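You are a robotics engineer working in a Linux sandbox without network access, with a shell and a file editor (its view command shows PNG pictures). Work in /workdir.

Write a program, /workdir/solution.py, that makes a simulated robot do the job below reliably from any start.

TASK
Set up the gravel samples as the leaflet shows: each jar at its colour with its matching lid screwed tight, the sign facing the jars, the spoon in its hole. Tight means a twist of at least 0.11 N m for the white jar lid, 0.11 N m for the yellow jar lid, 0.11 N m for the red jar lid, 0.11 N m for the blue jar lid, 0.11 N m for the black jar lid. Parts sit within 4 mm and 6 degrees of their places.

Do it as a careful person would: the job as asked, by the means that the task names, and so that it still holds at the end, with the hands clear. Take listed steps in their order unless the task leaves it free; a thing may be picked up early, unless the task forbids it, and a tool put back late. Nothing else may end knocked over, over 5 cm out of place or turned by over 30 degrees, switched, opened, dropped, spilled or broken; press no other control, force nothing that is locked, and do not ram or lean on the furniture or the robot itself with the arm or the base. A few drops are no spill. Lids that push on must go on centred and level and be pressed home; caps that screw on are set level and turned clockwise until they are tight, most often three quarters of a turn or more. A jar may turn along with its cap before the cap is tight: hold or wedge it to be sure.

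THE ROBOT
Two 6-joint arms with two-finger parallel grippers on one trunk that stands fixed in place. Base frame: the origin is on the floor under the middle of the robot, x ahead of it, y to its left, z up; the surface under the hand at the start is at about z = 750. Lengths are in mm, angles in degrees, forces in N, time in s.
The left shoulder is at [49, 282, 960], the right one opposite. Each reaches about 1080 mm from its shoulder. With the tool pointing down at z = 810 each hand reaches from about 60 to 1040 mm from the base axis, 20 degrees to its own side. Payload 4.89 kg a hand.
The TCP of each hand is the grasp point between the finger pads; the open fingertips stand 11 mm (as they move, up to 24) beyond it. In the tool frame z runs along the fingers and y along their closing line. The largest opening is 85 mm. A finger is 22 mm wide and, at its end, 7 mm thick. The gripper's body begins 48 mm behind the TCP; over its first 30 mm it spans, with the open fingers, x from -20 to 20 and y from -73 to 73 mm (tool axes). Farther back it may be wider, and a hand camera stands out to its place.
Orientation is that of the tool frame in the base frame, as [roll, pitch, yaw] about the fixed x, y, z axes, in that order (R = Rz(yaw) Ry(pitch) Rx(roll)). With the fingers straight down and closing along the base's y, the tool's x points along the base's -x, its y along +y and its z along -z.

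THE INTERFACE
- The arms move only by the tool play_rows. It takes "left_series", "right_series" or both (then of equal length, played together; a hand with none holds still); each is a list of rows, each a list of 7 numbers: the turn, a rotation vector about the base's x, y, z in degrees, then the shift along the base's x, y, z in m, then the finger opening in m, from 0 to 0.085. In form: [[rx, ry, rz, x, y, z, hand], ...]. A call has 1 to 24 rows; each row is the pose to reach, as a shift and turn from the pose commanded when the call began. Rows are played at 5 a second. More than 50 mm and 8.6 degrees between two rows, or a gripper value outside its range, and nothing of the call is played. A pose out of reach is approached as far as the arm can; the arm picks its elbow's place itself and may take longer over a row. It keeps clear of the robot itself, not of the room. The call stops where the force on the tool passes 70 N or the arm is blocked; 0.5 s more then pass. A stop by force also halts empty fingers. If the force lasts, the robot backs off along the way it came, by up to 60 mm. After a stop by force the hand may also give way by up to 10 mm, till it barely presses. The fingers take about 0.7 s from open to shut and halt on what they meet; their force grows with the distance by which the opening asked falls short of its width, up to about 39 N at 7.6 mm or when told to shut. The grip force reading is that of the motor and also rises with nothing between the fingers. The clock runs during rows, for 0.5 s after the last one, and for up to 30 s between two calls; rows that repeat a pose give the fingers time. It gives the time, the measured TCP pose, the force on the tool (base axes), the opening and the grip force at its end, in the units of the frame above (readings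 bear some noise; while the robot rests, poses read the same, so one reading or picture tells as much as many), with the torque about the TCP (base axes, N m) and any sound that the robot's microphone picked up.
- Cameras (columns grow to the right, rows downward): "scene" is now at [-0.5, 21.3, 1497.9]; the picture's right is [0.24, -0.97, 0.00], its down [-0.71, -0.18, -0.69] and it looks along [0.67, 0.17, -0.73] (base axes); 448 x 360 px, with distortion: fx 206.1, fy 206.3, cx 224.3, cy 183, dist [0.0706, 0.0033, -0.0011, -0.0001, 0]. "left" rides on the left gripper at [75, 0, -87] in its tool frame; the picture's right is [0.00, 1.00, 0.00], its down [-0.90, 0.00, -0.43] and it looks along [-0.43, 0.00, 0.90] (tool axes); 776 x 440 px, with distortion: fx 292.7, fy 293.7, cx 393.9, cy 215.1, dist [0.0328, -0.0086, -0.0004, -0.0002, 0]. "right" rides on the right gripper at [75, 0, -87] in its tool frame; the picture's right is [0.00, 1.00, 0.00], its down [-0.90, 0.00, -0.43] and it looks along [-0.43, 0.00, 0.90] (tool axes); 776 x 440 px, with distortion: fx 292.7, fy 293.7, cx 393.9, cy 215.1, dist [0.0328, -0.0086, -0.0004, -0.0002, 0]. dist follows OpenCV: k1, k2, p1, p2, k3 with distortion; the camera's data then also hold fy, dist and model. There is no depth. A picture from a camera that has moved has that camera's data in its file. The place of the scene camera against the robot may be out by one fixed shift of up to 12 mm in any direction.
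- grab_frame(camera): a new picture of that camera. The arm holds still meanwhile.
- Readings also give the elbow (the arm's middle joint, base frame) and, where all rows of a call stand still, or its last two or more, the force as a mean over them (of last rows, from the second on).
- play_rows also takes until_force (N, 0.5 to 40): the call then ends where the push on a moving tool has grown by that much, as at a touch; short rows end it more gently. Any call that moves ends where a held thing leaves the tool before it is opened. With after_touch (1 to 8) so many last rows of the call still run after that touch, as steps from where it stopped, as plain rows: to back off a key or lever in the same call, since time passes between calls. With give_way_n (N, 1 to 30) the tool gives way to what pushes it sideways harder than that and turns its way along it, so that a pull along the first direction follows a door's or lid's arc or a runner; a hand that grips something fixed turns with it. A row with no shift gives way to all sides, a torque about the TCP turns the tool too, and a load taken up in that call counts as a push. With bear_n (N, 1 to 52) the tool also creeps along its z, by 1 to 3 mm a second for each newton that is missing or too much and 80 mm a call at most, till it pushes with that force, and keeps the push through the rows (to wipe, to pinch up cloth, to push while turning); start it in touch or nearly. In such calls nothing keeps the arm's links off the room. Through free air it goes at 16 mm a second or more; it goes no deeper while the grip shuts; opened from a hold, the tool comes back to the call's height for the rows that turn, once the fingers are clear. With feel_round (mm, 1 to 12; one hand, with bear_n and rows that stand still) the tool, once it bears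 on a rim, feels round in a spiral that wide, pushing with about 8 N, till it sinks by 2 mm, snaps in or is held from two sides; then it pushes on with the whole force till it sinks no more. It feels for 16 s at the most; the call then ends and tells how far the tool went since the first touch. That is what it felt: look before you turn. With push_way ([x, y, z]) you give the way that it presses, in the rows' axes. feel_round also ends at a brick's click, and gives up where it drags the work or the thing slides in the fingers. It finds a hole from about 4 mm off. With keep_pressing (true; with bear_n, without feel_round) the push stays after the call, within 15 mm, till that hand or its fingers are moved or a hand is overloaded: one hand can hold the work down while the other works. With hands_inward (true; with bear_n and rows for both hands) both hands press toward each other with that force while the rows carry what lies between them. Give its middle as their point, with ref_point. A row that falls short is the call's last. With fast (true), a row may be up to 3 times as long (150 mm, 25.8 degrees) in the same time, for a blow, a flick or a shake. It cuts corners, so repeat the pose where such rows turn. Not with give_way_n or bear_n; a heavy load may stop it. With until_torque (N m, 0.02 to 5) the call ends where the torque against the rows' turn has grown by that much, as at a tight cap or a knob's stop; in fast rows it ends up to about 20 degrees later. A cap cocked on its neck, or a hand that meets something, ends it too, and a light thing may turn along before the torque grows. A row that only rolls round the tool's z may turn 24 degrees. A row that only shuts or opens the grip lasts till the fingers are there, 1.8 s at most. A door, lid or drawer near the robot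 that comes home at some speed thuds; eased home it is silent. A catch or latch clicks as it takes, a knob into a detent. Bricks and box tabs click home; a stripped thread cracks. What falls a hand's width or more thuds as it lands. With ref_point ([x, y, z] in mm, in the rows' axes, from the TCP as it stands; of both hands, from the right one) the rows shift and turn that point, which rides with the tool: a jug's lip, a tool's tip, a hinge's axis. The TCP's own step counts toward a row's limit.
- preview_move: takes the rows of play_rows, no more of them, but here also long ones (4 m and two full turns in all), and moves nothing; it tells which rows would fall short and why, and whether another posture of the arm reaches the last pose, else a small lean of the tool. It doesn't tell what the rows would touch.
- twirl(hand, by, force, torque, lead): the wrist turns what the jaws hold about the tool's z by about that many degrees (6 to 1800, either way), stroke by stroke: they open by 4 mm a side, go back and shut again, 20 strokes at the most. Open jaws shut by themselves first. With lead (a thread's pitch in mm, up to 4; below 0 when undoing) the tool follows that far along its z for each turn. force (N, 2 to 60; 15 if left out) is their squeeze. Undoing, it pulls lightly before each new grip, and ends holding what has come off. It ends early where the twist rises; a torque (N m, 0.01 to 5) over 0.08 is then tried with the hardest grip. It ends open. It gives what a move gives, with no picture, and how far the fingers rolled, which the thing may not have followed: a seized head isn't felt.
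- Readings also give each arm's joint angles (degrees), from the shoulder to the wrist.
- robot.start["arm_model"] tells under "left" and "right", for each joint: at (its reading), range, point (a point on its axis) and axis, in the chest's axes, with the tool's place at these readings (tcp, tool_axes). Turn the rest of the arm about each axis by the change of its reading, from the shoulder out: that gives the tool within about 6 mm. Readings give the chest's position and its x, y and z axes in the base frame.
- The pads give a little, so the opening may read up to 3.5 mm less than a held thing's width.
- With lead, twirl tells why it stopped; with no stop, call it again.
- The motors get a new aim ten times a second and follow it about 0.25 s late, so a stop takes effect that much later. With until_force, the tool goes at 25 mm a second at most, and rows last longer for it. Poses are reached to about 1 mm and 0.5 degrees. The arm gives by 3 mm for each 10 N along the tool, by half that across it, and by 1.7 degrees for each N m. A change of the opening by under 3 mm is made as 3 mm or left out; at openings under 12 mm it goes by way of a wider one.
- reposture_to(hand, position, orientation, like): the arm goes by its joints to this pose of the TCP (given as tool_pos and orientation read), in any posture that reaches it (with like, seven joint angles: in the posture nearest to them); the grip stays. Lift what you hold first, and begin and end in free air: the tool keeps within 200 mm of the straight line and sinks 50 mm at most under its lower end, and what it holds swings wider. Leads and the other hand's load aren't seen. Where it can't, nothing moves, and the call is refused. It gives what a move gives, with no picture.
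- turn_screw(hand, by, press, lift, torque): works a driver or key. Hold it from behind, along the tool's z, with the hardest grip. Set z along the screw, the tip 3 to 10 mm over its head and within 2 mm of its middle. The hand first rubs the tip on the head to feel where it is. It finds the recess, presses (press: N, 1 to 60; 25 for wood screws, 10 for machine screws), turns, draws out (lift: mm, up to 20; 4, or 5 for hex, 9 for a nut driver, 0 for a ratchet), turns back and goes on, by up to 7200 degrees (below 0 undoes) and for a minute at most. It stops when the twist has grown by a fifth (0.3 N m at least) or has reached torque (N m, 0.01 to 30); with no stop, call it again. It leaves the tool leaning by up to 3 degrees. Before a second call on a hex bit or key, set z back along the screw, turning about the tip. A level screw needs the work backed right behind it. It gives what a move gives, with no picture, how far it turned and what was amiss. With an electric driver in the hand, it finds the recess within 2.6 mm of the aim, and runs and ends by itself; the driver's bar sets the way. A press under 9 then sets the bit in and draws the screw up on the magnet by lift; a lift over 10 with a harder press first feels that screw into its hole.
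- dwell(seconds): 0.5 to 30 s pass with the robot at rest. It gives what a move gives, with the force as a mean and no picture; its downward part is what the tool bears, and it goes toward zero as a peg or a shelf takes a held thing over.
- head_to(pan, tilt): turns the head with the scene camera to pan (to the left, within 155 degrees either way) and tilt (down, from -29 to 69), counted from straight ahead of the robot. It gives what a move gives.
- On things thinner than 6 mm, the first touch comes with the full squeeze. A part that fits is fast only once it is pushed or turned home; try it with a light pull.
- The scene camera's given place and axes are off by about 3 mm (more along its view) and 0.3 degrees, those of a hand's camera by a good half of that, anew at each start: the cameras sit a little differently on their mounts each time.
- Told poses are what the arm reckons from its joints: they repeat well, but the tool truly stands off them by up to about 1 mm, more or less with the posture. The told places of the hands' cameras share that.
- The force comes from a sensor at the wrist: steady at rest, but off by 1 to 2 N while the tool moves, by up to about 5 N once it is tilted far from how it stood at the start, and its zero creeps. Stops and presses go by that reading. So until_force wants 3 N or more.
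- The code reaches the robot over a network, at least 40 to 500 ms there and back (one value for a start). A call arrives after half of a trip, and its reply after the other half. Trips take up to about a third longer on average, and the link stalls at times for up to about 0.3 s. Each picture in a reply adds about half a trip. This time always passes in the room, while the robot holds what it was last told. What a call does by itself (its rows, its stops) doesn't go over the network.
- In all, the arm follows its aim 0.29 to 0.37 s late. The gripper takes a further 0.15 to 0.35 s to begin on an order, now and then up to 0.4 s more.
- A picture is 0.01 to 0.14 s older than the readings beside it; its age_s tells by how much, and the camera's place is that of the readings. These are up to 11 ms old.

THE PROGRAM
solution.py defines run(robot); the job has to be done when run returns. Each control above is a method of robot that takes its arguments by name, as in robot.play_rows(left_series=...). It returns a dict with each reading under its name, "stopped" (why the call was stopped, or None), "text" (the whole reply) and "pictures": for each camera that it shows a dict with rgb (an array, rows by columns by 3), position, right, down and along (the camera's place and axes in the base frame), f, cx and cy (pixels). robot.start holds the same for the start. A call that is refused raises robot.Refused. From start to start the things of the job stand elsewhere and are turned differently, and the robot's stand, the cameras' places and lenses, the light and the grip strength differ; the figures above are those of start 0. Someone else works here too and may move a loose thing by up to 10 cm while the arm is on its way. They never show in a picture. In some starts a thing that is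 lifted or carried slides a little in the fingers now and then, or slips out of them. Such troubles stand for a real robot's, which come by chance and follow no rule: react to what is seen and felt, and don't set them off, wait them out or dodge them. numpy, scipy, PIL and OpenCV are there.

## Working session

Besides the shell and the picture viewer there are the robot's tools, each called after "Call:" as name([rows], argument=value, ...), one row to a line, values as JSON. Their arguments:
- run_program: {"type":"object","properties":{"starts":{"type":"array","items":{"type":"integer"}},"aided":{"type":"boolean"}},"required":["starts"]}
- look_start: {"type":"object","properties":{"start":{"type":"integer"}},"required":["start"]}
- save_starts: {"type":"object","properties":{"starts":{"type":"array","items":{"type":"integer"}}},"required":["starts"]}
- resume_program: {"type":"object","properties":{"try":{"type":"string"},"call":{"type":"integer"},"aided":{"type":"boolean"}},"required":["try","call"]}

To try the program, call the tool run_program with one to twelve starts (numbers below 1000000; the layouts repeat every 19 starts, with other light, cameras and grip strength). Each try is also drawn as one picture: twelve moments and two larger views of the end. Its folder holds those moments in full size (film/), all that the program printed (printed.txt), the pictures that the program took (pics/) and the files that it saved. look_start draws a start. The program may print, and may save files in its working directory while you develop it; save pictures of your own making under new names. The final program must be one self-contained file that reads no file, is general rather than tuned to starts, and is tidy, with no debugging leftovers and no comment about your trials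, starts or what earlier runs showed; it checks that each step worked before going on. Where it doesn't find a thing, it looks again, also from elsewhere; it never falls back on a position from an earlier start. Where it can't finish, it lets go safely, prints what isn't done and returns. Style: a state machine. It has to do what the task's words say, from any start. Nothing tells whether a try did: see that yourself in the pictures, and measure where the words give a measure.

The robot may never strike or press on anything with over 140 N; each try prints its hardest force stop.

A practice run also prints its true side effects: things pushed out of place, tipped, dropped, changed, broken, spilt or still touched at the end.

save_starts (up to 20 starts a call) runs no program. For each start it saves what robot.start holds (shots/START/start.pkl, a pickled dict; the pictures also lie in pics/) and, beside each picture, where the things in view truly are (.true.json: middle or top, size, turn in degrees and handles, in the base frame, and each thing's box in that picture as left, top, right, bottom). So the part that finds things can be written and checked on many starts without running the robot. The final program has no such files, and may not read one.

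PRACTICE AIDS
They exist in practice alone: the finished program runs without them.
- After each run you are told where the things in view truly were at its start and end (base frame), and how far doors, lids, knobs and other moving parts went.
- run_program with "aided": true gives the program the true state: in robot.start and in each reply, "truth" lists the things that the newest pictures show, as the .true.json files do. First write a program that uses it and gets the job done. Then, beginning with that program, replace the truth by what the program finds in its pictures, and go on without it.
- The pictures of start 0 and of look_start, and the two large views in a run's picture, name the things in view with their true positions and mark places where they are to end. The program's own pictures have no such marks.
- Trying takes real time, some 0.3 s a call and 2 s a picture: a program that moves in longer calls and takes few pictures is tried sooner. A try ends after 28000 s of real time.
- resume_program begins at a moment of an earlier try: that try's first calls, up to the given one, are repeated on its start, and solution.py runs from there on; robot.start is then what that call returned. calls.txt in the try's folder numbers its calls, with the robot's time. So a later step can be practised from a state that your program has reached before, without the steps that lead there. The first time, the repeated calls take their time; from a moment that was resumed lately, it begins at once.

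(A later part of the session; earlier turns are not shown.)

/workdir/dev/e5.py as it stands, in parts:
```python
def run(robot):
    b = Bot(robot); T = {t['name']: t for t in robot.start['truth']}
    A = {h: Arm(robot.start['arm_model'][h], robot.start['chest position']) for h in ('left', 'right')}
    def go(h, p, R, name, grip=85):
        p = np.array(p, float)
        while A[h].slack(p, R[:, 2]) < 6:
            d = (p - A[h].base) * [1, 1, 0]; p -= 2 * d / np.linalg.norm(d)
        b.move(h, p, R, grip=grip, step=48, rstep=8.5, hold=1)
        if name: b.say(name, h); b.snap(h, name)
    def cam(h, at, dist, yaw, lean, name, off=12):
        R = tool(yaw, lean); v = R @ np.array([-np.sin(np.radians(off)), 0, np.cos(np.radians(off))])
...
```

View /workdir/pics/a.png

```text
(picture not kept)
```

```bash
cd /workdir; cat > dev/p1_core.py <<'E'
"""Set up the gravel sample stand: jars, lids, sign and spoon, in the leaflet's order.

Lengths are in mm, angles in degrees, forces in N and torques in N m, all in the base frame.
"""
import cv2
import numpy as np
from scipy.optimize import least_squares
from scipy.spatial.transform import Rotation

COLOURS = ("white", "yellow", "red", "blue", "black")
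TABLE_Z = 750.0
TRAY_HALF, TRAY_Z = 110.0, TABLE_Z + 4.0

# The stand's x runs from the white well to the black one, its y from the marks to the slot.
STAND_HALF = np.array([125.0, 44.0])
STAND_Z, WELL_Z = TABLE_Z + 28.0, TABLE_Z + 8.0
WELLS = {colour: np.array([48.0 * (i - 2), -6.0]) for i, colour in enumerate(COLOURS)}
WELL_R = 20.0
MARK_Y, MARK_HALF = -36.0, np.array([17.0, 6.0])
SLOT, SLOT_HALF = np.array([0.0, 32.0]), np.array([81.5, 2.3])
HOLE, HOLE_R = np.array([108.0, 32.0]), 6.75

JAR_R, JAR_H, GRAVEL_R, GRAVEL_H, BAND = 19.0, 70.0, 17.3, 54.0, (29.0, 42.0)
LID_R, LID_H = 20.5, 13.5
SIGN_HALF, SIGN_H, SIGN_T = 80.0, 125.0, 3.0
SPOON_R, SPOON_H = 6.0, 103.0

UP = np.array([0.0, 0.0, 1.0])
CAMERA = np.array([75.0, 0.0, -87.0])


# ---------------------------------------------------------------- geometry

def turn(vector):
    return Rotation.from_rotvec(vector, degrees=True).as_matrix()


def yawed(angle):
    return turn([0.0, 0.0, angle])


def wrap(angle):
    return (angle + 180.0) % 360.0 - 180.0


def unit(v):
    return v / np.maximum(np.linalg.norm(v, axis=-1, keepdims=True), 1e-9)


def at(xy, z):
    """Points with the x and y of xy, at height z."""
    xy = np.asarray(xy, float)
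    return np.stack(np.broadcast_arrays(xy[..., 0], xy[..., 1], z), -1)


def apart(a, b):
    """Level distance between points."""
    return np.linalg.norm(np.asarray(a)[..., :2] - np.asarray(b)[..., :2], axis=-1)


def place(frame, xy, z):
    """Base points of what lies at xy in a level frame (x, y, yaw)."""
    return at(np.asarray(xy)[..., :2] @ yawed(frame[2])[:2, :2].T + frame[:2], z)


def local(frame, points):
    return (np.asarray(points)[..., :2] - frame[:2]) @ yawed(frame[2])[:2, :2]


def outside(frame, half, points):
    """Level distance of points from a rectangle; negative within it."""
    d = np.abs(local(frame, points)) - half
    return np.linalg.norm(np.maximum(d, 0), axis=-1) + np.minimum(d.max(-1), 0)


def grid(centre, half, step):
    half = np.broadcast_to(half, 2)
    axes = [c + np.arange(-h, h + step / 2, step) for c, h in zip(centre, half)]
    return np.stack(np.meshgrid(*axes, indexing="ij"), -1)


def tool(yaw, lean=0.0):
    """Fingers down with the camera looking along yaw, then leant that way about the closing line."""
    return yawed(yaw) @ turn([0.0, -lean, 0.0]) @ np.diag([-1.0, 1.0, -1.0])


def fingertip(opening):
    """How far the fingertips stand beyond the TCP; they swing on 57 mm links."""
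    return np.sqrt(57.0 ** 2 - (opening / 2 - 5.0) ** 2) - 32.3


def corners(xs, ys, zs):
    return np.stack(np.meshgrid(xs, ys, zs), -1).reshape(-1, 3)

E
cat > dev/p2_view.py <<'E'

# ---------------------------------------------------------------- pictures

class View:
    """A hand camera's picture, with its mount error and colour cast taken out."""

    def __init__(self, picture, opening, mount, gain):
        self.picture = picture
        self.told = np.array([picture["right"], picture["down"], picture["along"]], float).T
        self.remount(mount)
        self.raw = cv2.GaussianBlur(np.asarray(picture["rgb"], np.float32), (0, 0), 0.7)
        self.rgb = self.raw * np.float32(gain)
        self.clear = self.past_fingers(opening)

    def remount(self, mount):
        self.eye = np.asarray(self.picture["position"]) + self.told @ mount[:3]
        self.axes = self.told @ turn(mount[3:])

    def lens(self, points):
        p = self.picture
        depth = np.maximum(points[..., 2], 1.0)
        x, y = points[..., 0] / depth, points[..., 1] / depth
        k1, k2, p1, p2, k3 = p.get("dist", np.zeros(5))
        r2 = np.minimum(x * x + y * y, 3.0)
        k = 1 + r2 * (k1 + r2 * (k2 + r2 * k3)) + np.clip(2 * (p1 * y + p2 * x), -0.1, 0.1)
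        return np.stack([p["f"] * (x * k + p2 * r2) + p["cx"],
                         p.get("fy", p["f"]) * (y * k + p1 * r2) + p["cy"]], -1)

    def project(self, points):
        return self.lens((points - self.eye) @ self.axes)

    def past_fingers(self, opening):
        """Mask of the pixels that the gripper doesn't cover."""
        mask = np.zeros(self.raw.shape[:2], np.uint8)
        mask[3:-3, 3:-3] = 1
        axes = np.array([[0, 1, 0], [-0.902, 0, -0.431], [-0.431, 0, 0.902]]).T
        y, z = opening / 2, fingertip(opening)
        pad = corners([-12, 12], [y - 1, y + 13], [z - 40, z + 2])
        links = np.vstack([corners([-16, 16], [y - 1, y + 30], [z - 37]),
                           corners([-21, 21], [4, 75], [-75])])
        body = corners([-21, 21], [0, 40], [-75, -45])
        for part in (pad, links, body):
            for side in (1, -1):
                pixels = self.lens((part * [1, side, 1] - CAMERA) @ axes)
                cv2.fillConvexPoly(mask, cv2.convexHull(np.int32(pixels)), 0)
        return np.float32(mask)

    def sees(self, points):
        return pick(self.clear, self.project(points)) > 0.99

    def colours(self, points):
        return pick(self.rgb, self.project(points))


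def pick(image, pixels):
    """Interpolated values of an image at pixel places of any shape."""
    count, width = pixels.size // 2, 512
    rows = np.zeros((count // width + 1, width, 2), np.float32)
    rows.reshape(-1, 2)[:count] = np.clip(pixels.reshape(-1, 2), -9, 9999)
    values = cv2.remap(image, rows, None, cv2.INTER_LINEAR)
    return values.reshape(-1, *image.shape[2:])[:count].reshape(pixels.shape[:-1] + image.shape[2:])


# An outline is an array of rows: a point, the edge's direction there, and whether it shows.

def edge(a, b, count, shows=True):
    points = np.linspace(a, b, 2 * count + 1)[1::2]
    return np.column_stack([points, np.tile(unit(b - a), (count, 1)), np.full(count, shows)])


def arc(centre, u, v, radius, angles, shows=True):
    c, s = np.cos(np.radians(angles))[:, None], np.sin(np.radians(angles))[:, None]
    return np.column_stack([centre + radius * (c * u + s * v), c * v - s * u,
                            np.broadcast_to(shows, len(angles))])


def find_edges(view, outline, reach):
    """The strongest edge within reach pixels of each point: its pixel, normal and weight."""
    pixels = view.project(outline[:, :3])
    along = unit(view.project(outline[:, :3] + 0.5 * outline[:, 3:6]) - pixels)
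    normal = along[:, ::-1] * [1, -1]
    steps = np.arange(-reach - 1.5, reach + 1.6, 0.5)
    line = pixels[:, None] + steps[:, None] * normal[:, None]
    profile = sum(pick(view.rgb, line + k * along[:, None]) for k in (-1.5, 0, 1.5)) / 3
    slope = np.linalg.norm(profile[:, 4:] - profile[:, :-4], axis=-1)
    steps, rows = steps[2:-2], np.arange(len(pixels))
    best = (slope * np.exp(-0.4 * (steps / reach) ** 2))[:, 1:-1].argmax(1) + 1
    best = np.clip(best + slope[rows[:, None], best[:, None] + [-1, 0, 1]].argmax(1) - 1,
                   1, len(steps) - 2)
    a, b, c = (slope[rows, best + k] for k in (-1, 0, 1))
    offset = steps[best] + np.clip(0.25 * (c - a) / np.maximum(2 * b - a - c, 1e-6), -0.5, 0.5)
    seen = (outline[:, 6] > 0) & (pick(view.clear, line).min(1) > 0.99)
    weight = seen * (b >= np.maximum(a, c)) * np.clip((b - 2.0) / 10.0, 0, 1)
    return pixels + offset[:, None] * normal, normal, weight, seen


def misfit(view, outline, edges):
    pixels, normal, weight, _ = edges
    return ((view.project(outline[:, :3]) - pixels) * normal).sum(1) * weight


def soften(error, scale=0.6):
    """Pixel errors as residuals in which strays count for little."""
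    return np.sign(error) * np.sqrt(np.log1p((error / scale) ** 2))


def fit(views, shape, guess, spread, reaches=(5, 3, 2)):
    """Fit shape(q, eye) to the views' edges. Gives q and the share of its outline that is met."""
    guess = q = np.array(guess, float)
    for reach in reaches:
        found = [find_edges(view, shape(q, view.eye), reach) for view in views]

        def residuals(q):
            errors = [soften(misfit(v, shape(q, v.eye), e)) for v, e in zip(views, found)]
            return np.concatenate(errors + [(q - guess) / spread])

        q = least_squares(residuals, q, x_scale=spread, max_nfev=12).x
    met = seen = 0
    for view in views:
        outline = shape(q, view.eye)
        edges = find_edges(view, outline, 3)
        met += np.sum((np.abs(misfit(view, outline, edges)) < edges[2]) & (edges[2] > 0.1))
        seen += edges[3].sum()
    return q, met / max(seen, 20)

E
cat > dev/p3_stand.py <<'E'

# ---------------------------------------------------------------- seeing the stand

WOOD = np.array([165.0, 120.0, 72.0])
MARKS = np.array([[225, 222, 220], [205, 170, 50], [165, 58, 55], [50, 95, 175], [42, 44, 48]], float)


def stand_outline():
    x, y = np.eye(3)[:2]
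    parts = [arc(at(HOLE, STAND_Z), x, y, HOLE_R, np.arange(0, 360, 30))]
    for well in WELLS.values():
        parts.append(arc(at(well, STAND_Z), x, y, WELL_R, np.arange(0, 360, 20)))
        box = at([well[0], MARK_Y] + MARK_HALF * [[-1, -1], [1, -1], [1, 1], [-1, 1]], STAND_Z)
        parts += [edge(box[i - 1], box[i], 4 if i % 2 else 2) for i in range(4)]
    return np.vstack(parts)


STAND_OUTLINE = stand_outline()


def stand_shape(frame, eye, filled=()):
    """The edges on the stand's top, less those that the jars in the filled wells hide."""
    rim = place(frame, STAND_HALF * [[-1, -1], [1, -1], [1, 1], [-1, 1]], STAND_Z)
    parts = [np.column_stack([place(frame, STAND_OUTLINE[:, :2], STAND_Z),
                              STAND_OUTLINE[:, 3:6] @ yawed(frame[2]).T, STAND_OUTLINE[:, 6]])]
    for i in range(4):
        a, b = rim[i - 1], rim[i]
        parts.append(edge(a, b, 12 if i % 2 else 5, np.cross(b - a, eye - a)[2] > 0))
    outline = np.vstack(parts)
    ray = (eye - outline[:, :3])[:, :2] * min(1.0, 55.0 / max(eye[2] - STAND_Z, 1.0))
    for colour in filled:
        to_jar = place(frame, WELLS[colour], 0)[:2] - outline[:, :2]
        nearest = np.clip((to_jar * ray).sum(1) / ((ray * ray).sum(1) + 1e-9), 0, 1)
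        outline[apart(to_jar, nearest[:, None] * ray) < LID_R + 2.5, 6] = 0
    return outline


def stand_pattern(xy):
    """The colours of the stand's top at places in its own frame."""
    image = np.tile(WOOD, xy.shape[:-1] + (1,))
    image[(np.abs(xy - SLOT) < SLOT_HALF).all(-1) | (apart(xy, HOLE) < HOLE_R)] *= 0.3
    for well, mark in zip(WELLS.values(), MARKS):
        image[apart(xy, well) < WELL_R] *= 0.5
        image[(np.abs(xy - [well[0], MARK_Y]) < MARK_HALF).all(-1)] = mark
    return np.float32(image)


def search_stand(view, centre, half, step=4.0):
    """The stand's rough frame in an area, by its pattern at every turn."""
    area = grid(centre, half, step)
    top = view.colours(at(area, STAND_Z)) * view.sees(at(area, STAND_Z))[..., None]
    top += np.float32(np.indices(area.shape[:2]).sum(0) % 2 * 16)[..., None]  # no flat patches
    patch = grid([0, 0], 132.0, step)
    best = (-1.0, None)
    for yaw in range(-180, 180, 5):
        xy = local(np.array([0.0, 0.0, yaw]), patch)
        mask = np.uint8((np.abs(xy) < STAND_HALF - 1).all(-1))
        pattern = cv2.GaussianBlur(stand_pattern(xy), (0, 0), 0.7)
        score = np.nan_to_num(cv2.matchTemplate(top, pattern, cv2.TM_CCOEFF_NORMED, mask=mask))
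        i, j = np.add(np.unravel_index(score.argmax(), score.shape), len(patch) // 2)
        if score.max() > best[0]:
            best = (score.max(), np.array([*area[i, j], yaw]))
    return best[1], best[0]


def fit_stand(views, guess, filled=(), reaches=(6, 3, 2)):
    return fit(views, lambda q, eye: stand_shape(q, eye, filled), guess, [10.0, 10.0, 5.0], reaches)


def calibrate(views, frames):
    """The camera's mount error that makes several views of the standing stand agree."""
    spread = np.array([2.0, 2.0, 3.0, 0.25, 0.25, 0.25])
    play = np.array([0.2, 0.2, 0.2, 0.03, 0.03, 0.03])
    found = [find_edges(v, stand_shape(f, v.eye), 4) for v, f in zip(views, frames)]

    def residuals(q):
        errors = [q[:6] / spread]
        for view, edges, own in zip(views, found, q[9:].reshape(-1, 6)):
            view.remount(q[:6] + own)
            errors += [soften(misfit(view, stand_shape(q[6:9], view.eye), edges)), own / play]
        return np.concatenate(errors)

    q = np.concatenate([np.zeros(6), frames[-1], np.zeros(6 * len(views))])
    q = least_squares(residuals, q, x_scale="jac", max_nfev=20).x
    found = [find_edges(v, stand_shape(q[6:9], v.eye), 2) for v in views]
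    q = least_squares(residuals, q, x_scale="jac", max_nfev=8).x
    for view in views:
        view.remount(q[:6])
    return q[:6], q[6:9], q[9:]

E
cat > dev/ol.py <<'E'
# offline helpers
import pickle, glob, time, json
for _f in sorted(glob.glob('/workdir/dev/p[0-9]_*.py')): exec(compile(open(_f).read(), _f, 'exec'))
np.set_printoptions(precision=2, suppress=True, linewidth=200)
def load(f): return pickle.load(open(f,'rb'))
def getview(f, hand, mount=np.zeros(6), gain=np.ones(3)):
    p=load(f); v=View(p,p['read'][hand+'_grip_width'],mount,gain); v.T={t['name']:t for t in p['truth'] or []}; return v
def draw(v, outline, k=3, half=(110,90), reach=3):
    im=cv2.resize(np.clip(v.rgb[:,:,::-1],0,255).astype(np.uint8),None,fx=k,fy=k,interpolation=cv2.INTER_CUBIC)
    px,n,w,seen=find_edges(v,outline,reach); uv=v.project(outline[:,:3])
    for a,b,ww,s in zip(uv,px,w,seen):
        if s:
            cv2.circle(im,tuple(int(x) for x in (a+.5)*k),1,(0,255,255),-1)
            if ww>0: cv2.circle(im,tuple(int(x) for x in (b+.5)*k),1,(255,0,255),-1)
    c=(uv.min(0)+uv.max(0))/2*k
    return np.ascontiguousarray(cv2.getRectSubPix(im,(2*half[0]*k,2*half[1]*k),(float(np.clip(c[0],0,im.shape[1]-1)),float(np.clip(c[1],0,im.shape[0]-1))))[::-1,::-1])
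def sheet(ims,cols,name='a'):
    ims=list(ims)
    while len(ims)%cols: ims.append(ims[0]*0)
    cv2.imwrite(f'/workdir/pics/{name}.png',np.vstack([np.hstack(ims[i:i+cols]) for i in range(0,len(ims),cols)]))
E
cat > dev/t1.py <<'E'
exec(open('/workdir/dev/ol.py').read())
cal={}
for s in (1,3,4,8,11,12):
    R=f'/workdir/runs/009_start{s}/'
    for h in ('left','right'):
        v=getview(R+'survey'+h[0].upper()+'.pkl',h); t=time.time()
        f,sc=search_stand(v,[800,0],[400,500]); t1=time.time()-t
        f2,q=fit_stand([v],f); T=v.T['wooden sample stand']
        vs=[getview(R+f'cal{h}{k}.pkl',h) for k in range(5)]
        fs=[fit_stand([w],f2) for w in vs]; t=time.time()
        m,fr,own=calibrate(vs,[x[0] for x in fs]); cal[s,h]=m,fr; t2=time.time()-t
        after=np.array([np.r_[fit_stand([w],fr)] for w in vs])
        print(s,h,T['centre'][:2],T['yaw'],'survey',round(sc,2),f2,round(q,2),'| cal',fr,m,'own',own.reshape(-1,6).std(0),'after',after[:,:3].std(0),after[:,3].min().round(2),round(t1,1),round(t2,1))
pickle.dump(cal,open('/workdir/dev/cal.pkl','wb'))
E
python3 dev/t1.py
```

```text
Traceback (most recent call last):
  File "/workdir/dev/t1.py", line 6, in <module>
    v=getview(R+'survey'+h[0].upper()+'.pkl',h); t=time.time()
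  File "<string>", line 7, in getview
KeyError: 'left_grip_width'
```

```bash
cd /workdir; ls; ls dev runs; cat dev/p1_core.py
```

```text
dev
pics
runs
shots
solution.py
start0
tab.py
dev:
arm0.py
base.py
e1.py
e2.py
e3.py
e4.py
e5.py
ol.py
p1_core.py
p2_view.py
p3_stand.py
pr.sh
reach.py
show.py
t1.py
vis0.py

runs:
002_start1
003_start0
004_start0
005_start0
006_start0
007_start0
008_start0
009_start1
009_start11
009_start12
009_start3
009_start4
009_start8
"""Set up the gravel sample stand: jars, lids, sign and spoon, in the leaflet's order.

Lengths are in mm, angles in degrees, forces in N and torques in N m, all in the base frame.
"""
import cv2
import numpy as np
from scipy.optimize import least_squares
from scipy.spatial.transform import Rotation

COLOURS = ("white", "yellow", "red", "blue", "black")
TABLE_Z = 750.0
TRAY_HALF, TRAY_Z = 110.0, TABLE_Z + 4.0

# The stand's x runs from the white well to the black one, its y from the marks to the slot.
STAND_HALF = np.array([125.0, 44.0])
STAND_Z, WELL_Z = TABLE_Z + 28.0, TABLE_Z + 8.0
WELLS = {colour: np.array([48.0 * (i - 2), -6.0]) for i, colour in enumerate(COLOURS)}
WELL_R = 20.0
MARK_Y, MARK_HALF = -36.0, np.array([17.0, 6.0])
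SLOT, SLOT_HALF = np.array([0.0, 32.0]), np.array([81.5, 2.3])
HOLE, HOLE_R = np.array([108.0, 32.0]), 6.75

JAR_R, JAR_H, GRAVEL_R, GRAVEL_H, BAND = 19.0, 70.0, 17.3, 54.0, (29.0, 42.0)
LID_R, LID_H = 20.5, 13.5
SIGN_HALF, SIGN_H, SIGN_T = 80.0, 125.0, 3.0
SPOON_R, SPOON_H = 6.0, 103.0

UP = np.array([0.0, 0.0, 1.0])
CAMERA = np.array([75.0, 0.0, -87.0])


# ---------------------------------------------------------------- geometry

def turn(vector):
    return Rotation.from_rotvec(vector, degrees=True).as_matrix()


def yawed(angle):
    return turn([0.0, 0.0, angle])


def wrap(angle):
    return (angle + 180.0) % 360.0 - 180.0


def unit(v):
    return v / np.maximum(np.linalg.norm(v, axis=-1, keepdims=True), 1e-9)


def at(xy, z):
    """Points with the x and y of xy, at height z."""
    xy = np.asarray(xy, float)
    return np.stack(np.broadcast_arrays(xy[..., 0], xy[..., 1], z), -1)


def apart(a, b):
    """Level distance between points."""
    return np.linalg.norm(np.asarray(a)[..., :2] - np.asarray(b)[..., :2], axis=-1)


def place(frame, xy, z):
    """Base points of what lies at xy in a level frame (x, y, yaw)."""
    return at(np.asarray(xy)[..., :2] @ yawed(frame[2])[:2, :2].T + frame[:2], z)


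def local(frame, points):
    return (np.asarray(points)[..., :2] - frame[:2]) @ yawed(frame[2])[:2, :2]


def outside(frame, half, points):
    """Level distance of points from a rectangle; negative within it."""
    d = np.abs(local(frame, points)) - half
    return np.linalg.norm(np.maximum(d, 0), axis=-1) + np.minimum(d.max(-1), 0)


def grid(centre, half, step):
    half = np.broadcast_to(half, 2)
    axes = [c + np.arange(-h, h + step / 2, step) for c, h in zip(centre, half)]
    return np.stack(np.meshgrid(*axes, indexing="ij"), -1)


def tool(yaw, lean=0.0):
    """Fingers down with the camera looking along yaw, then leant that way about the closing line."""
    return yawed(yaw) @ turn([0.0, -lean, 0.0]) @ np.diag([-1.0, 1.0, -1.0])


def fingertip(opening):
    """How far the fingertips stand beyond the TCP; they swing on 57 mm links."""
    return np.sqrt(57.0 ** 2 - (opening / 2 - 5.0) ** 2) - 32.3


def corners(xs, ys, zs):
    return np.stack(np.meshgrid(xs, ys, zs), -1).reshape(-1, 3)
```

```bash
cd /workdir; cat dev/p2_view.py dev/p3_stand.py dev/ol.py dev/t1.py
```

```text
# ---------------------------------------------------------------- pictures

class View:
    """A hand camera's picture, with its mount error and colour cast taken out."""

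    def __init__(self, picture, opening, mount, gain):
        self.picture = picture
        self.told = np.array([picture["right"], picture["down"], picture["along"]], float).T
        self.remount(mount)
        self.raw = cv2.GaussianBlur(np.asarray(picture["rgb"], np.float32), (0, 0), 0.7)
        self.rgb = self.raw * np.float32(gain)
        self.clear = self.past_fingers(opening)

    def remount(self, mount):
        self.eye = np.asarray(self.picture["position"]) + self.told @ mount[:3]
        self.axes = self.told @ turn(mount[3:])

    def lens(self, points):
        p = self.picture
        depth = np.maximum(points[..., 2], 1.0)
        x, y = points[..., 0] / depth, points[..., 1] / depth
        k1, k2, p1, p2, k3 = p.get("dist", np.zeros(5))
        r2 = np.minimum(x * x + y * y, 3.0)
        k = 1 + r2 * (k1 + r2 * (k2 + r2 * k3)) + np.clip(2 * (p1 * y + p2 * x), -0.1, 0.1)
        return np.stack([p["f"] * (x * k + p2 * r2) + p["cx"],
                         p.get("fy", p["f"]) * (y * k + p1 * r2) + p["cy"]], -1)

    def project(self, points):
        return self.lens((points - self.eye) @ self.axes)

    def past_fingers(self, opening):
        """Mask of the pixels that the gripper doesn't cover."""
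        mask = np.zeros(self.raw.shape[:2], np.uint8)
        mask[3:-3, 3:-3] = 1
        axes = np.array([[0, 1, 0], [-0.902, 0, -0.431], [-0.431, 0, 0.902]]).T
        y, z = opening / 2, fingertip(opening)
        pad = corners([-12, 12], [y - 1, y + 13], [z - 40, z + 2])
        links = np.vstack([corners([-16, 16], [y - 1, y + 30], [z - 37]),
                           corners([-21, 21], [4, 75], [-75])])
        body = corners([-21, 21], [0, 40], [-75, -45])
        for part in (pad, links, body):
            for side in (1, -1):
                pixels = self.lens((part * [1, side, 1] - CAMERA) @ axes)
                cv2.fillConvexPoly(mask, cv2.convexHull(np.int32(pixels)), 0)
        return np.float32(mask)

    def sees(self, points):
        return pick(self.clear, self.project(points)) > 0.99

    def colours(self, points):
        return pick(self.rgb, self.project(points))


def pick(image, pixels):
    """Interpolated values of an image at pixel places of any shape."""
    count, width = pixels.size // 2, 512
    rows = np.zeros((count // width + 1, width, 2), np.float32)
    rows.reshape(-1, 2)[:count] = np.clip(pixels.reshape(-1, 2), -9, 9999)
    values = cv2.remap(image, rows, None, cv2.INTER_LINEAR)
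    return values.reshape(-1, *image.shape[2:])[:count].reshape(pixels.shape[:-1] + image.shape[2:])


# An outline is an array of rows: a point, the edge's direction there, and whether it shows.

def edge(a, b, count, shows=True):
    points = np.linspace(a, b, 2 * count + 1)[1::2]
    return np.column_stack([points, np.tile(unit(b - a), (count, 1)), np.full(count, shows)])


def arc(centre, u, v, radius, angles, shows=True):
    c, s = np.cos(np.radians(angles))[:, None], np.sin(np.radians(angles))[:, None]
    return np.column_stack([centre + radius * (c * u + s * v), c * v - s * u,
                            np.broadcast_to(shows, len(angles))])


def find_edges(view, outline, reach):
    """The strongest edge within reach pixels of each point: its pixel, normal and weight."""
    pixels = view.project(outline[:, :3])
    along = unit(view.project(outline[:, :3] + 0.5 * outline[:, 3:6]) - pixels)
    normal = along[:, ::-1] * [1, -1]
    steps = np.arange(-reach - 1.5, reach + 1.6, 0.5)
    line = pixels[:, None] + steps[:, None] * normal[:, None]
    profile = sum(pick(view.rgb, line + k * along[:, None]) for k in (-1.5, 0, 1.5)) / 3
    slope = np.linalg.norm(profile[:, 4:] - profile[:, :-4], axis=-1)
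    steps, rows = steps[2:-2], np.arange(len(pixels))
    best = (slope * np.exp(-0.4 * (steps / reach) ** 2))[:, 1:-1].argmax(1) + 1
    best = np.clip(best + slope[rows[:, None], best[:, None] + [-1, 0, 1]].argmax(1) - 1,
                   1, len(steps) - 2)
    a, b, c = (slope[rows, best + k] for k in (-1, 0, 1))
    offset = steps[best] + np.clip(0.25 * (c - a) / np.maximum(2 * b - a - c, 1e-6), -0.5, 0.5)
    seen = (outline[:, 6] > 0) & (pick(view.clear, line).min(1) > 0.99)
    weight = seen * (b >= np.maximum(a, c)) * np.clip((b - 2.0) / 10.0, 0, 1)
    return pixels + offset[:, None] * normal, normal, weight, seen


def misfit(view, outline, edges):
    pixels, normal, weight, _ = edges
    return ((view.project(outline[:, :3]) - pixels) * normal).sum(1) * weight


def soften(error, scale=0.6):
    """Pixel errors as residuals in which strays count for little."""
    return np.sign(error) * np.sqrt(np.log1p((error / scale) ** 2))


def fit(views, shape, guess, spread, reaches=(5, 3, 2)):
    """Fit shape(q, eye) to the views' edges. Gives q and the share of its outline that is met."""
    guess = q = np.array(guess, float)
    for reach in reaches:
        found = [find_edges(view, shape(q, view.eye), reach) for view in views]

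        def residuals(q):
            errors = [soften(misfit(v, shape(q, v.eye), e)) for v, e in zip(views, found)]
            return np.concatenate(errors + [(q - guess) / spread])

        q = least_squares(residuals, q, x_scale=spread, max_nfev=12).x
    met = seen = 0
    for view in views:
        outline = shape(q, view.eye)
        edges = find_edges(view, outline, 3)
        met += np.sum((np.abs(misfit(view, outline, edges)) < edges[2]) & (edges[2] > 0.1))
        seen += edges[3].sum()
    return q, met / max(seen, 20)


# ---------------------------------------------------------------- seeing the stand

WOOD = np.array([165.0, 120.0, 72.0])
MARKS = np.array([[225, 222, 220], [205, 170, 50], [165, 58, 55], [50, 95, 175], [42, 44, 48]], float)


def stand_outline():
    x, y = np.eye(3)[:2]
    parts = [arc(at(HOLE, STAND_Z), x, y, HOLE_R, np.arange(0, 360, 30))]
    for well in WELLS.values():
        parts.append(arc(at(well, STAND_Z), x, y, WELL_R, np.arange(0, 360, 20)))
        box = at([well[0], MARK_Y] + MARK_HALF * [[-1, -1], [1, -1], [1, 1], [-1, 1]], STAND_Z)
        parts += [edge(box[i - 1], box[i], 4 if i % 2 else 2) for i in range(4)]
    return np.vstack(parts)


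STAND_OUTLINE = stand_outline()


def stand_shape(frame, eye, filled=()):
    """The edges on the stand's top, less those that the jars in the filled wells hide."""
    rim = place(frame, STAND_HALF * [[-1, -1], [1, -1], [1, 1], [-1, 1]], STAND_Z)
    parts = [np.column_stack([place(frame, STAND_OUTLINE[:, :2], STAND_Z),
                              STAND_OUTLINE[:, 3:6] @ yawed(frame[2]).T, STAND_OUTLINE[:, 6]])]
    for i in range(4):
        a, b = rim[i - 1], rim[i]
        parts.append(edge(a, b, 12 if i % 2 else 5, np.cross(b - a, eye - a)[2] > 0))
    outline = np.vstack(parts)
    ray = (eye - outline[:, :3])[:, :2] * min(1.0, 55.0 / max(eye[2] - STAND_Z, 1.0))
    for colour in filled:
        to_jar = place(frame, WELLS[colour], 0)[:2] - outline[:, :2]
        nearest = np.clip((to_jar * ray).sum(1) / ((ray * ray).sum(1) + 1e-9), 0, 1)
        outline[apart(to_jar, nearest[:, None] * ray) < LID_R + 2.5, 6] = 0
    return outline


def stand_pattern(xy):
    """The colours of the stand's top at places in its own frame."""
    image = np.tile(WOOD, xy.shape[:-1] + (1,))
    image[(np.abs(xy - SLOT) < SLOT_HALF).all(-1) | (apart(xy, HOLE) < HOLE_R)] *= 0.3
    for well, mark in zip(WELLS.values(), MARKS):
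        image[apart(xy, well) < WELL_R] *= 0.5
        image[(np.abs(xy - [well[0], MARK_Y]) < MARK_HALF).all(-1)] = mark
    return np.float32(image)


def search_stand(view, centre, half, step=4.0):
    """The stand's rough frame in an area, by its pattern at every turn."""
    area = grid(centre, half, step)
    top = view.colours(at(area, STAND_Z)) * view.sees(at(area, STAND_Z))[..., None]
    top += np.float32(np.indices(area.shape[:2]).sum(0) % 2 * 16)[..., None]  # no flat patches
    patch = grid([0, 0], 132.0, step)
    best = (-1.0, None)
    for yaw in range(-180, 180, 5):
        xy = local(np.array([0.0, 0.0, yaw]), patch)
        mask = np.uint8((np.abs(xy) < STAND_HALF - 1).all(-1))
        pattern = cv2.GaussianBlur(stand_pattern(xy), (0, 0), 0.7)
        score = np.nan_to_num(cv2.matchTemplate(top, pattern, cv2.TM_CCOEFF_NORMED, mask=mask))
        i, j = np.add(np.unravel_index(score.argmax(), score.shape), len(patch) // 2)
        if score.max() > best[0]:
            best = (score.max(), np.array([*area[i, j], yaw]))
    return best[1], best[0]


def fit_stand(views, guess, filled=(), reaches=(6, 3, 2)):
    return fit(views, lambda q, eye: stand_shape(q, eye, filled), guess, [10.0, 10.0, 5.0], reaches)


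def calibrate(views, frames):
    """The camera's mount error that makes several views of the standing stand agree."""
    spread = np.array([2.0, 2.0, 3.0, 0.25, 0.25, 0.25])
    play = np.array([0.2, 0.2, 0.2, 0.03, 0.03, 0.03])
    found = [find_edges(v, stand_shape(f, v.eye), 4) for v, f in zip(views, frames)]

    def residuals(q):
        errors = [q[:6] / spread]
        for view, edges, own in zip(views, found, q[9:].reshape(-1, 6)):
            view.remount(q[:6] + own)
            errors += [soften(misfit(view, stand_shape(q[6:9], view.eye), edges)), own / play]
        return np.concatenate(errors)

    q = np.concatenate([np.zeros(6), frames[-1], np.zeros(6 * len(views))])
    q = least_squares(residuals, q, x_scale="jac", max_nfev=20).x
    found = [find_edges(v, stand_shape(q[6:9], v.eye), 2) for v in views]
    q = least_squares(residuals, q, x_scale="jac", max_nfev=8).x
    for view in views:
        view.remount(q[:6])
    return q[:6], q[6:9], q[9:]

# offline helpers
import pickle, glob, time, json
for _f in sorted(glob.glob('/workdir/dev/p[0-9]_*.py')): exec(compile(open(_f).read(), _f, 'exec'))
np.set_printoptions(precision=2, suppress=True, linewidth=200)
def load(f): return pickle.load(open(f,'rb'))
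def getview(f, hand, mount=np.zeros(6), gain=np.ones(3)):
    p=load(f); v=View(p,p['read'][hand+'_grip_width'],mount,gain); v.T={t['name']:t for t in p['truth'] or []}; return v
def draw(v, outline, k=3, half=(110,90), reach=3):
    im=cv2.resize(np.clip(v.rgb[:,:,::-1],0,255).astype(np.uint8),None,fx=k,fy=k,interpolation=cv2.INTER_CUBIC)
    px,n,w,seen=find_edges(v,outline,reach); uv=v.project(outline[:,:3])
    for a,b,ww,s in zip(uv,px,w,seen):
        if s:
            cv2.circle(im,tuple(int(x) for x in (a+.5)*k),1,(0,255,255),-1)
            if ww>0: cv2.circle(im,tuple(int(x) for x in (b+.5)*k),1,(255,0,255),-1)
    c=(uv.min(0)+uv.max(0))/2*k
    return np.ascontiguousarray(cv2.getRectSubPix(im,(2*half[0]*k,2*half[1]*k),(float(np.clip(c[0],0,im.shape[1]-1)),float(np.clip(c[1],0,im.shape[0]-1))))[::-1,::-1])
def sheet(ims,cols,name='a'):
    ims=list(ims)
    while len(ims)%cols: ims.append(ims[0]*0)
    cv2.imwrite(f'/workdir/pics/{name}.png',np.vstack([np.hstack(ims[i:i+cols]) for i in range(0,len(ims),cols)]))
exec(open('/workdir/dev/ol.py').read())
cal={}
for s in (1,3,4,8,11,12):
    R=f'/workdir/runs/009_start{s}/'
    for h in ('left','right'):
        v=getview(R+'survey'+h[0].upper()+'.pkl',h); t=time.time()
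        f,sc=search_stand(v,[800,0],[400,500]); t1=time.time()-t
        f2,q=fit_stand([v],f); T=v.T['wooden sample stand']
        vs=[getview(R+f'cal{h}{k}.pkl',h) for k in range(5)]
        fs=[fit_stand([w],f2) for w in vs]; t=time.time()
        m,fr,own=calibrate(vs,[x[0] for x in fs]); cal[s,h]=m,fr; t2=time.time()-t
        after=np.array([np.r_[fit_stand([w],fr)] for w in vs])
        print(s,h,T['centre'][:2],T['yaw'],'survey',round(sc,2),f2,round(q,2),'| cal',fr,m,'own',own.reshape(-1,6).std(0),'after',after[:,:3].std(0),after[:,3].min().round(2),round(t1,1),round(t2,1))
pickle.dump(cal,open('/workdir/dev/cal.pkl','wb'))
```

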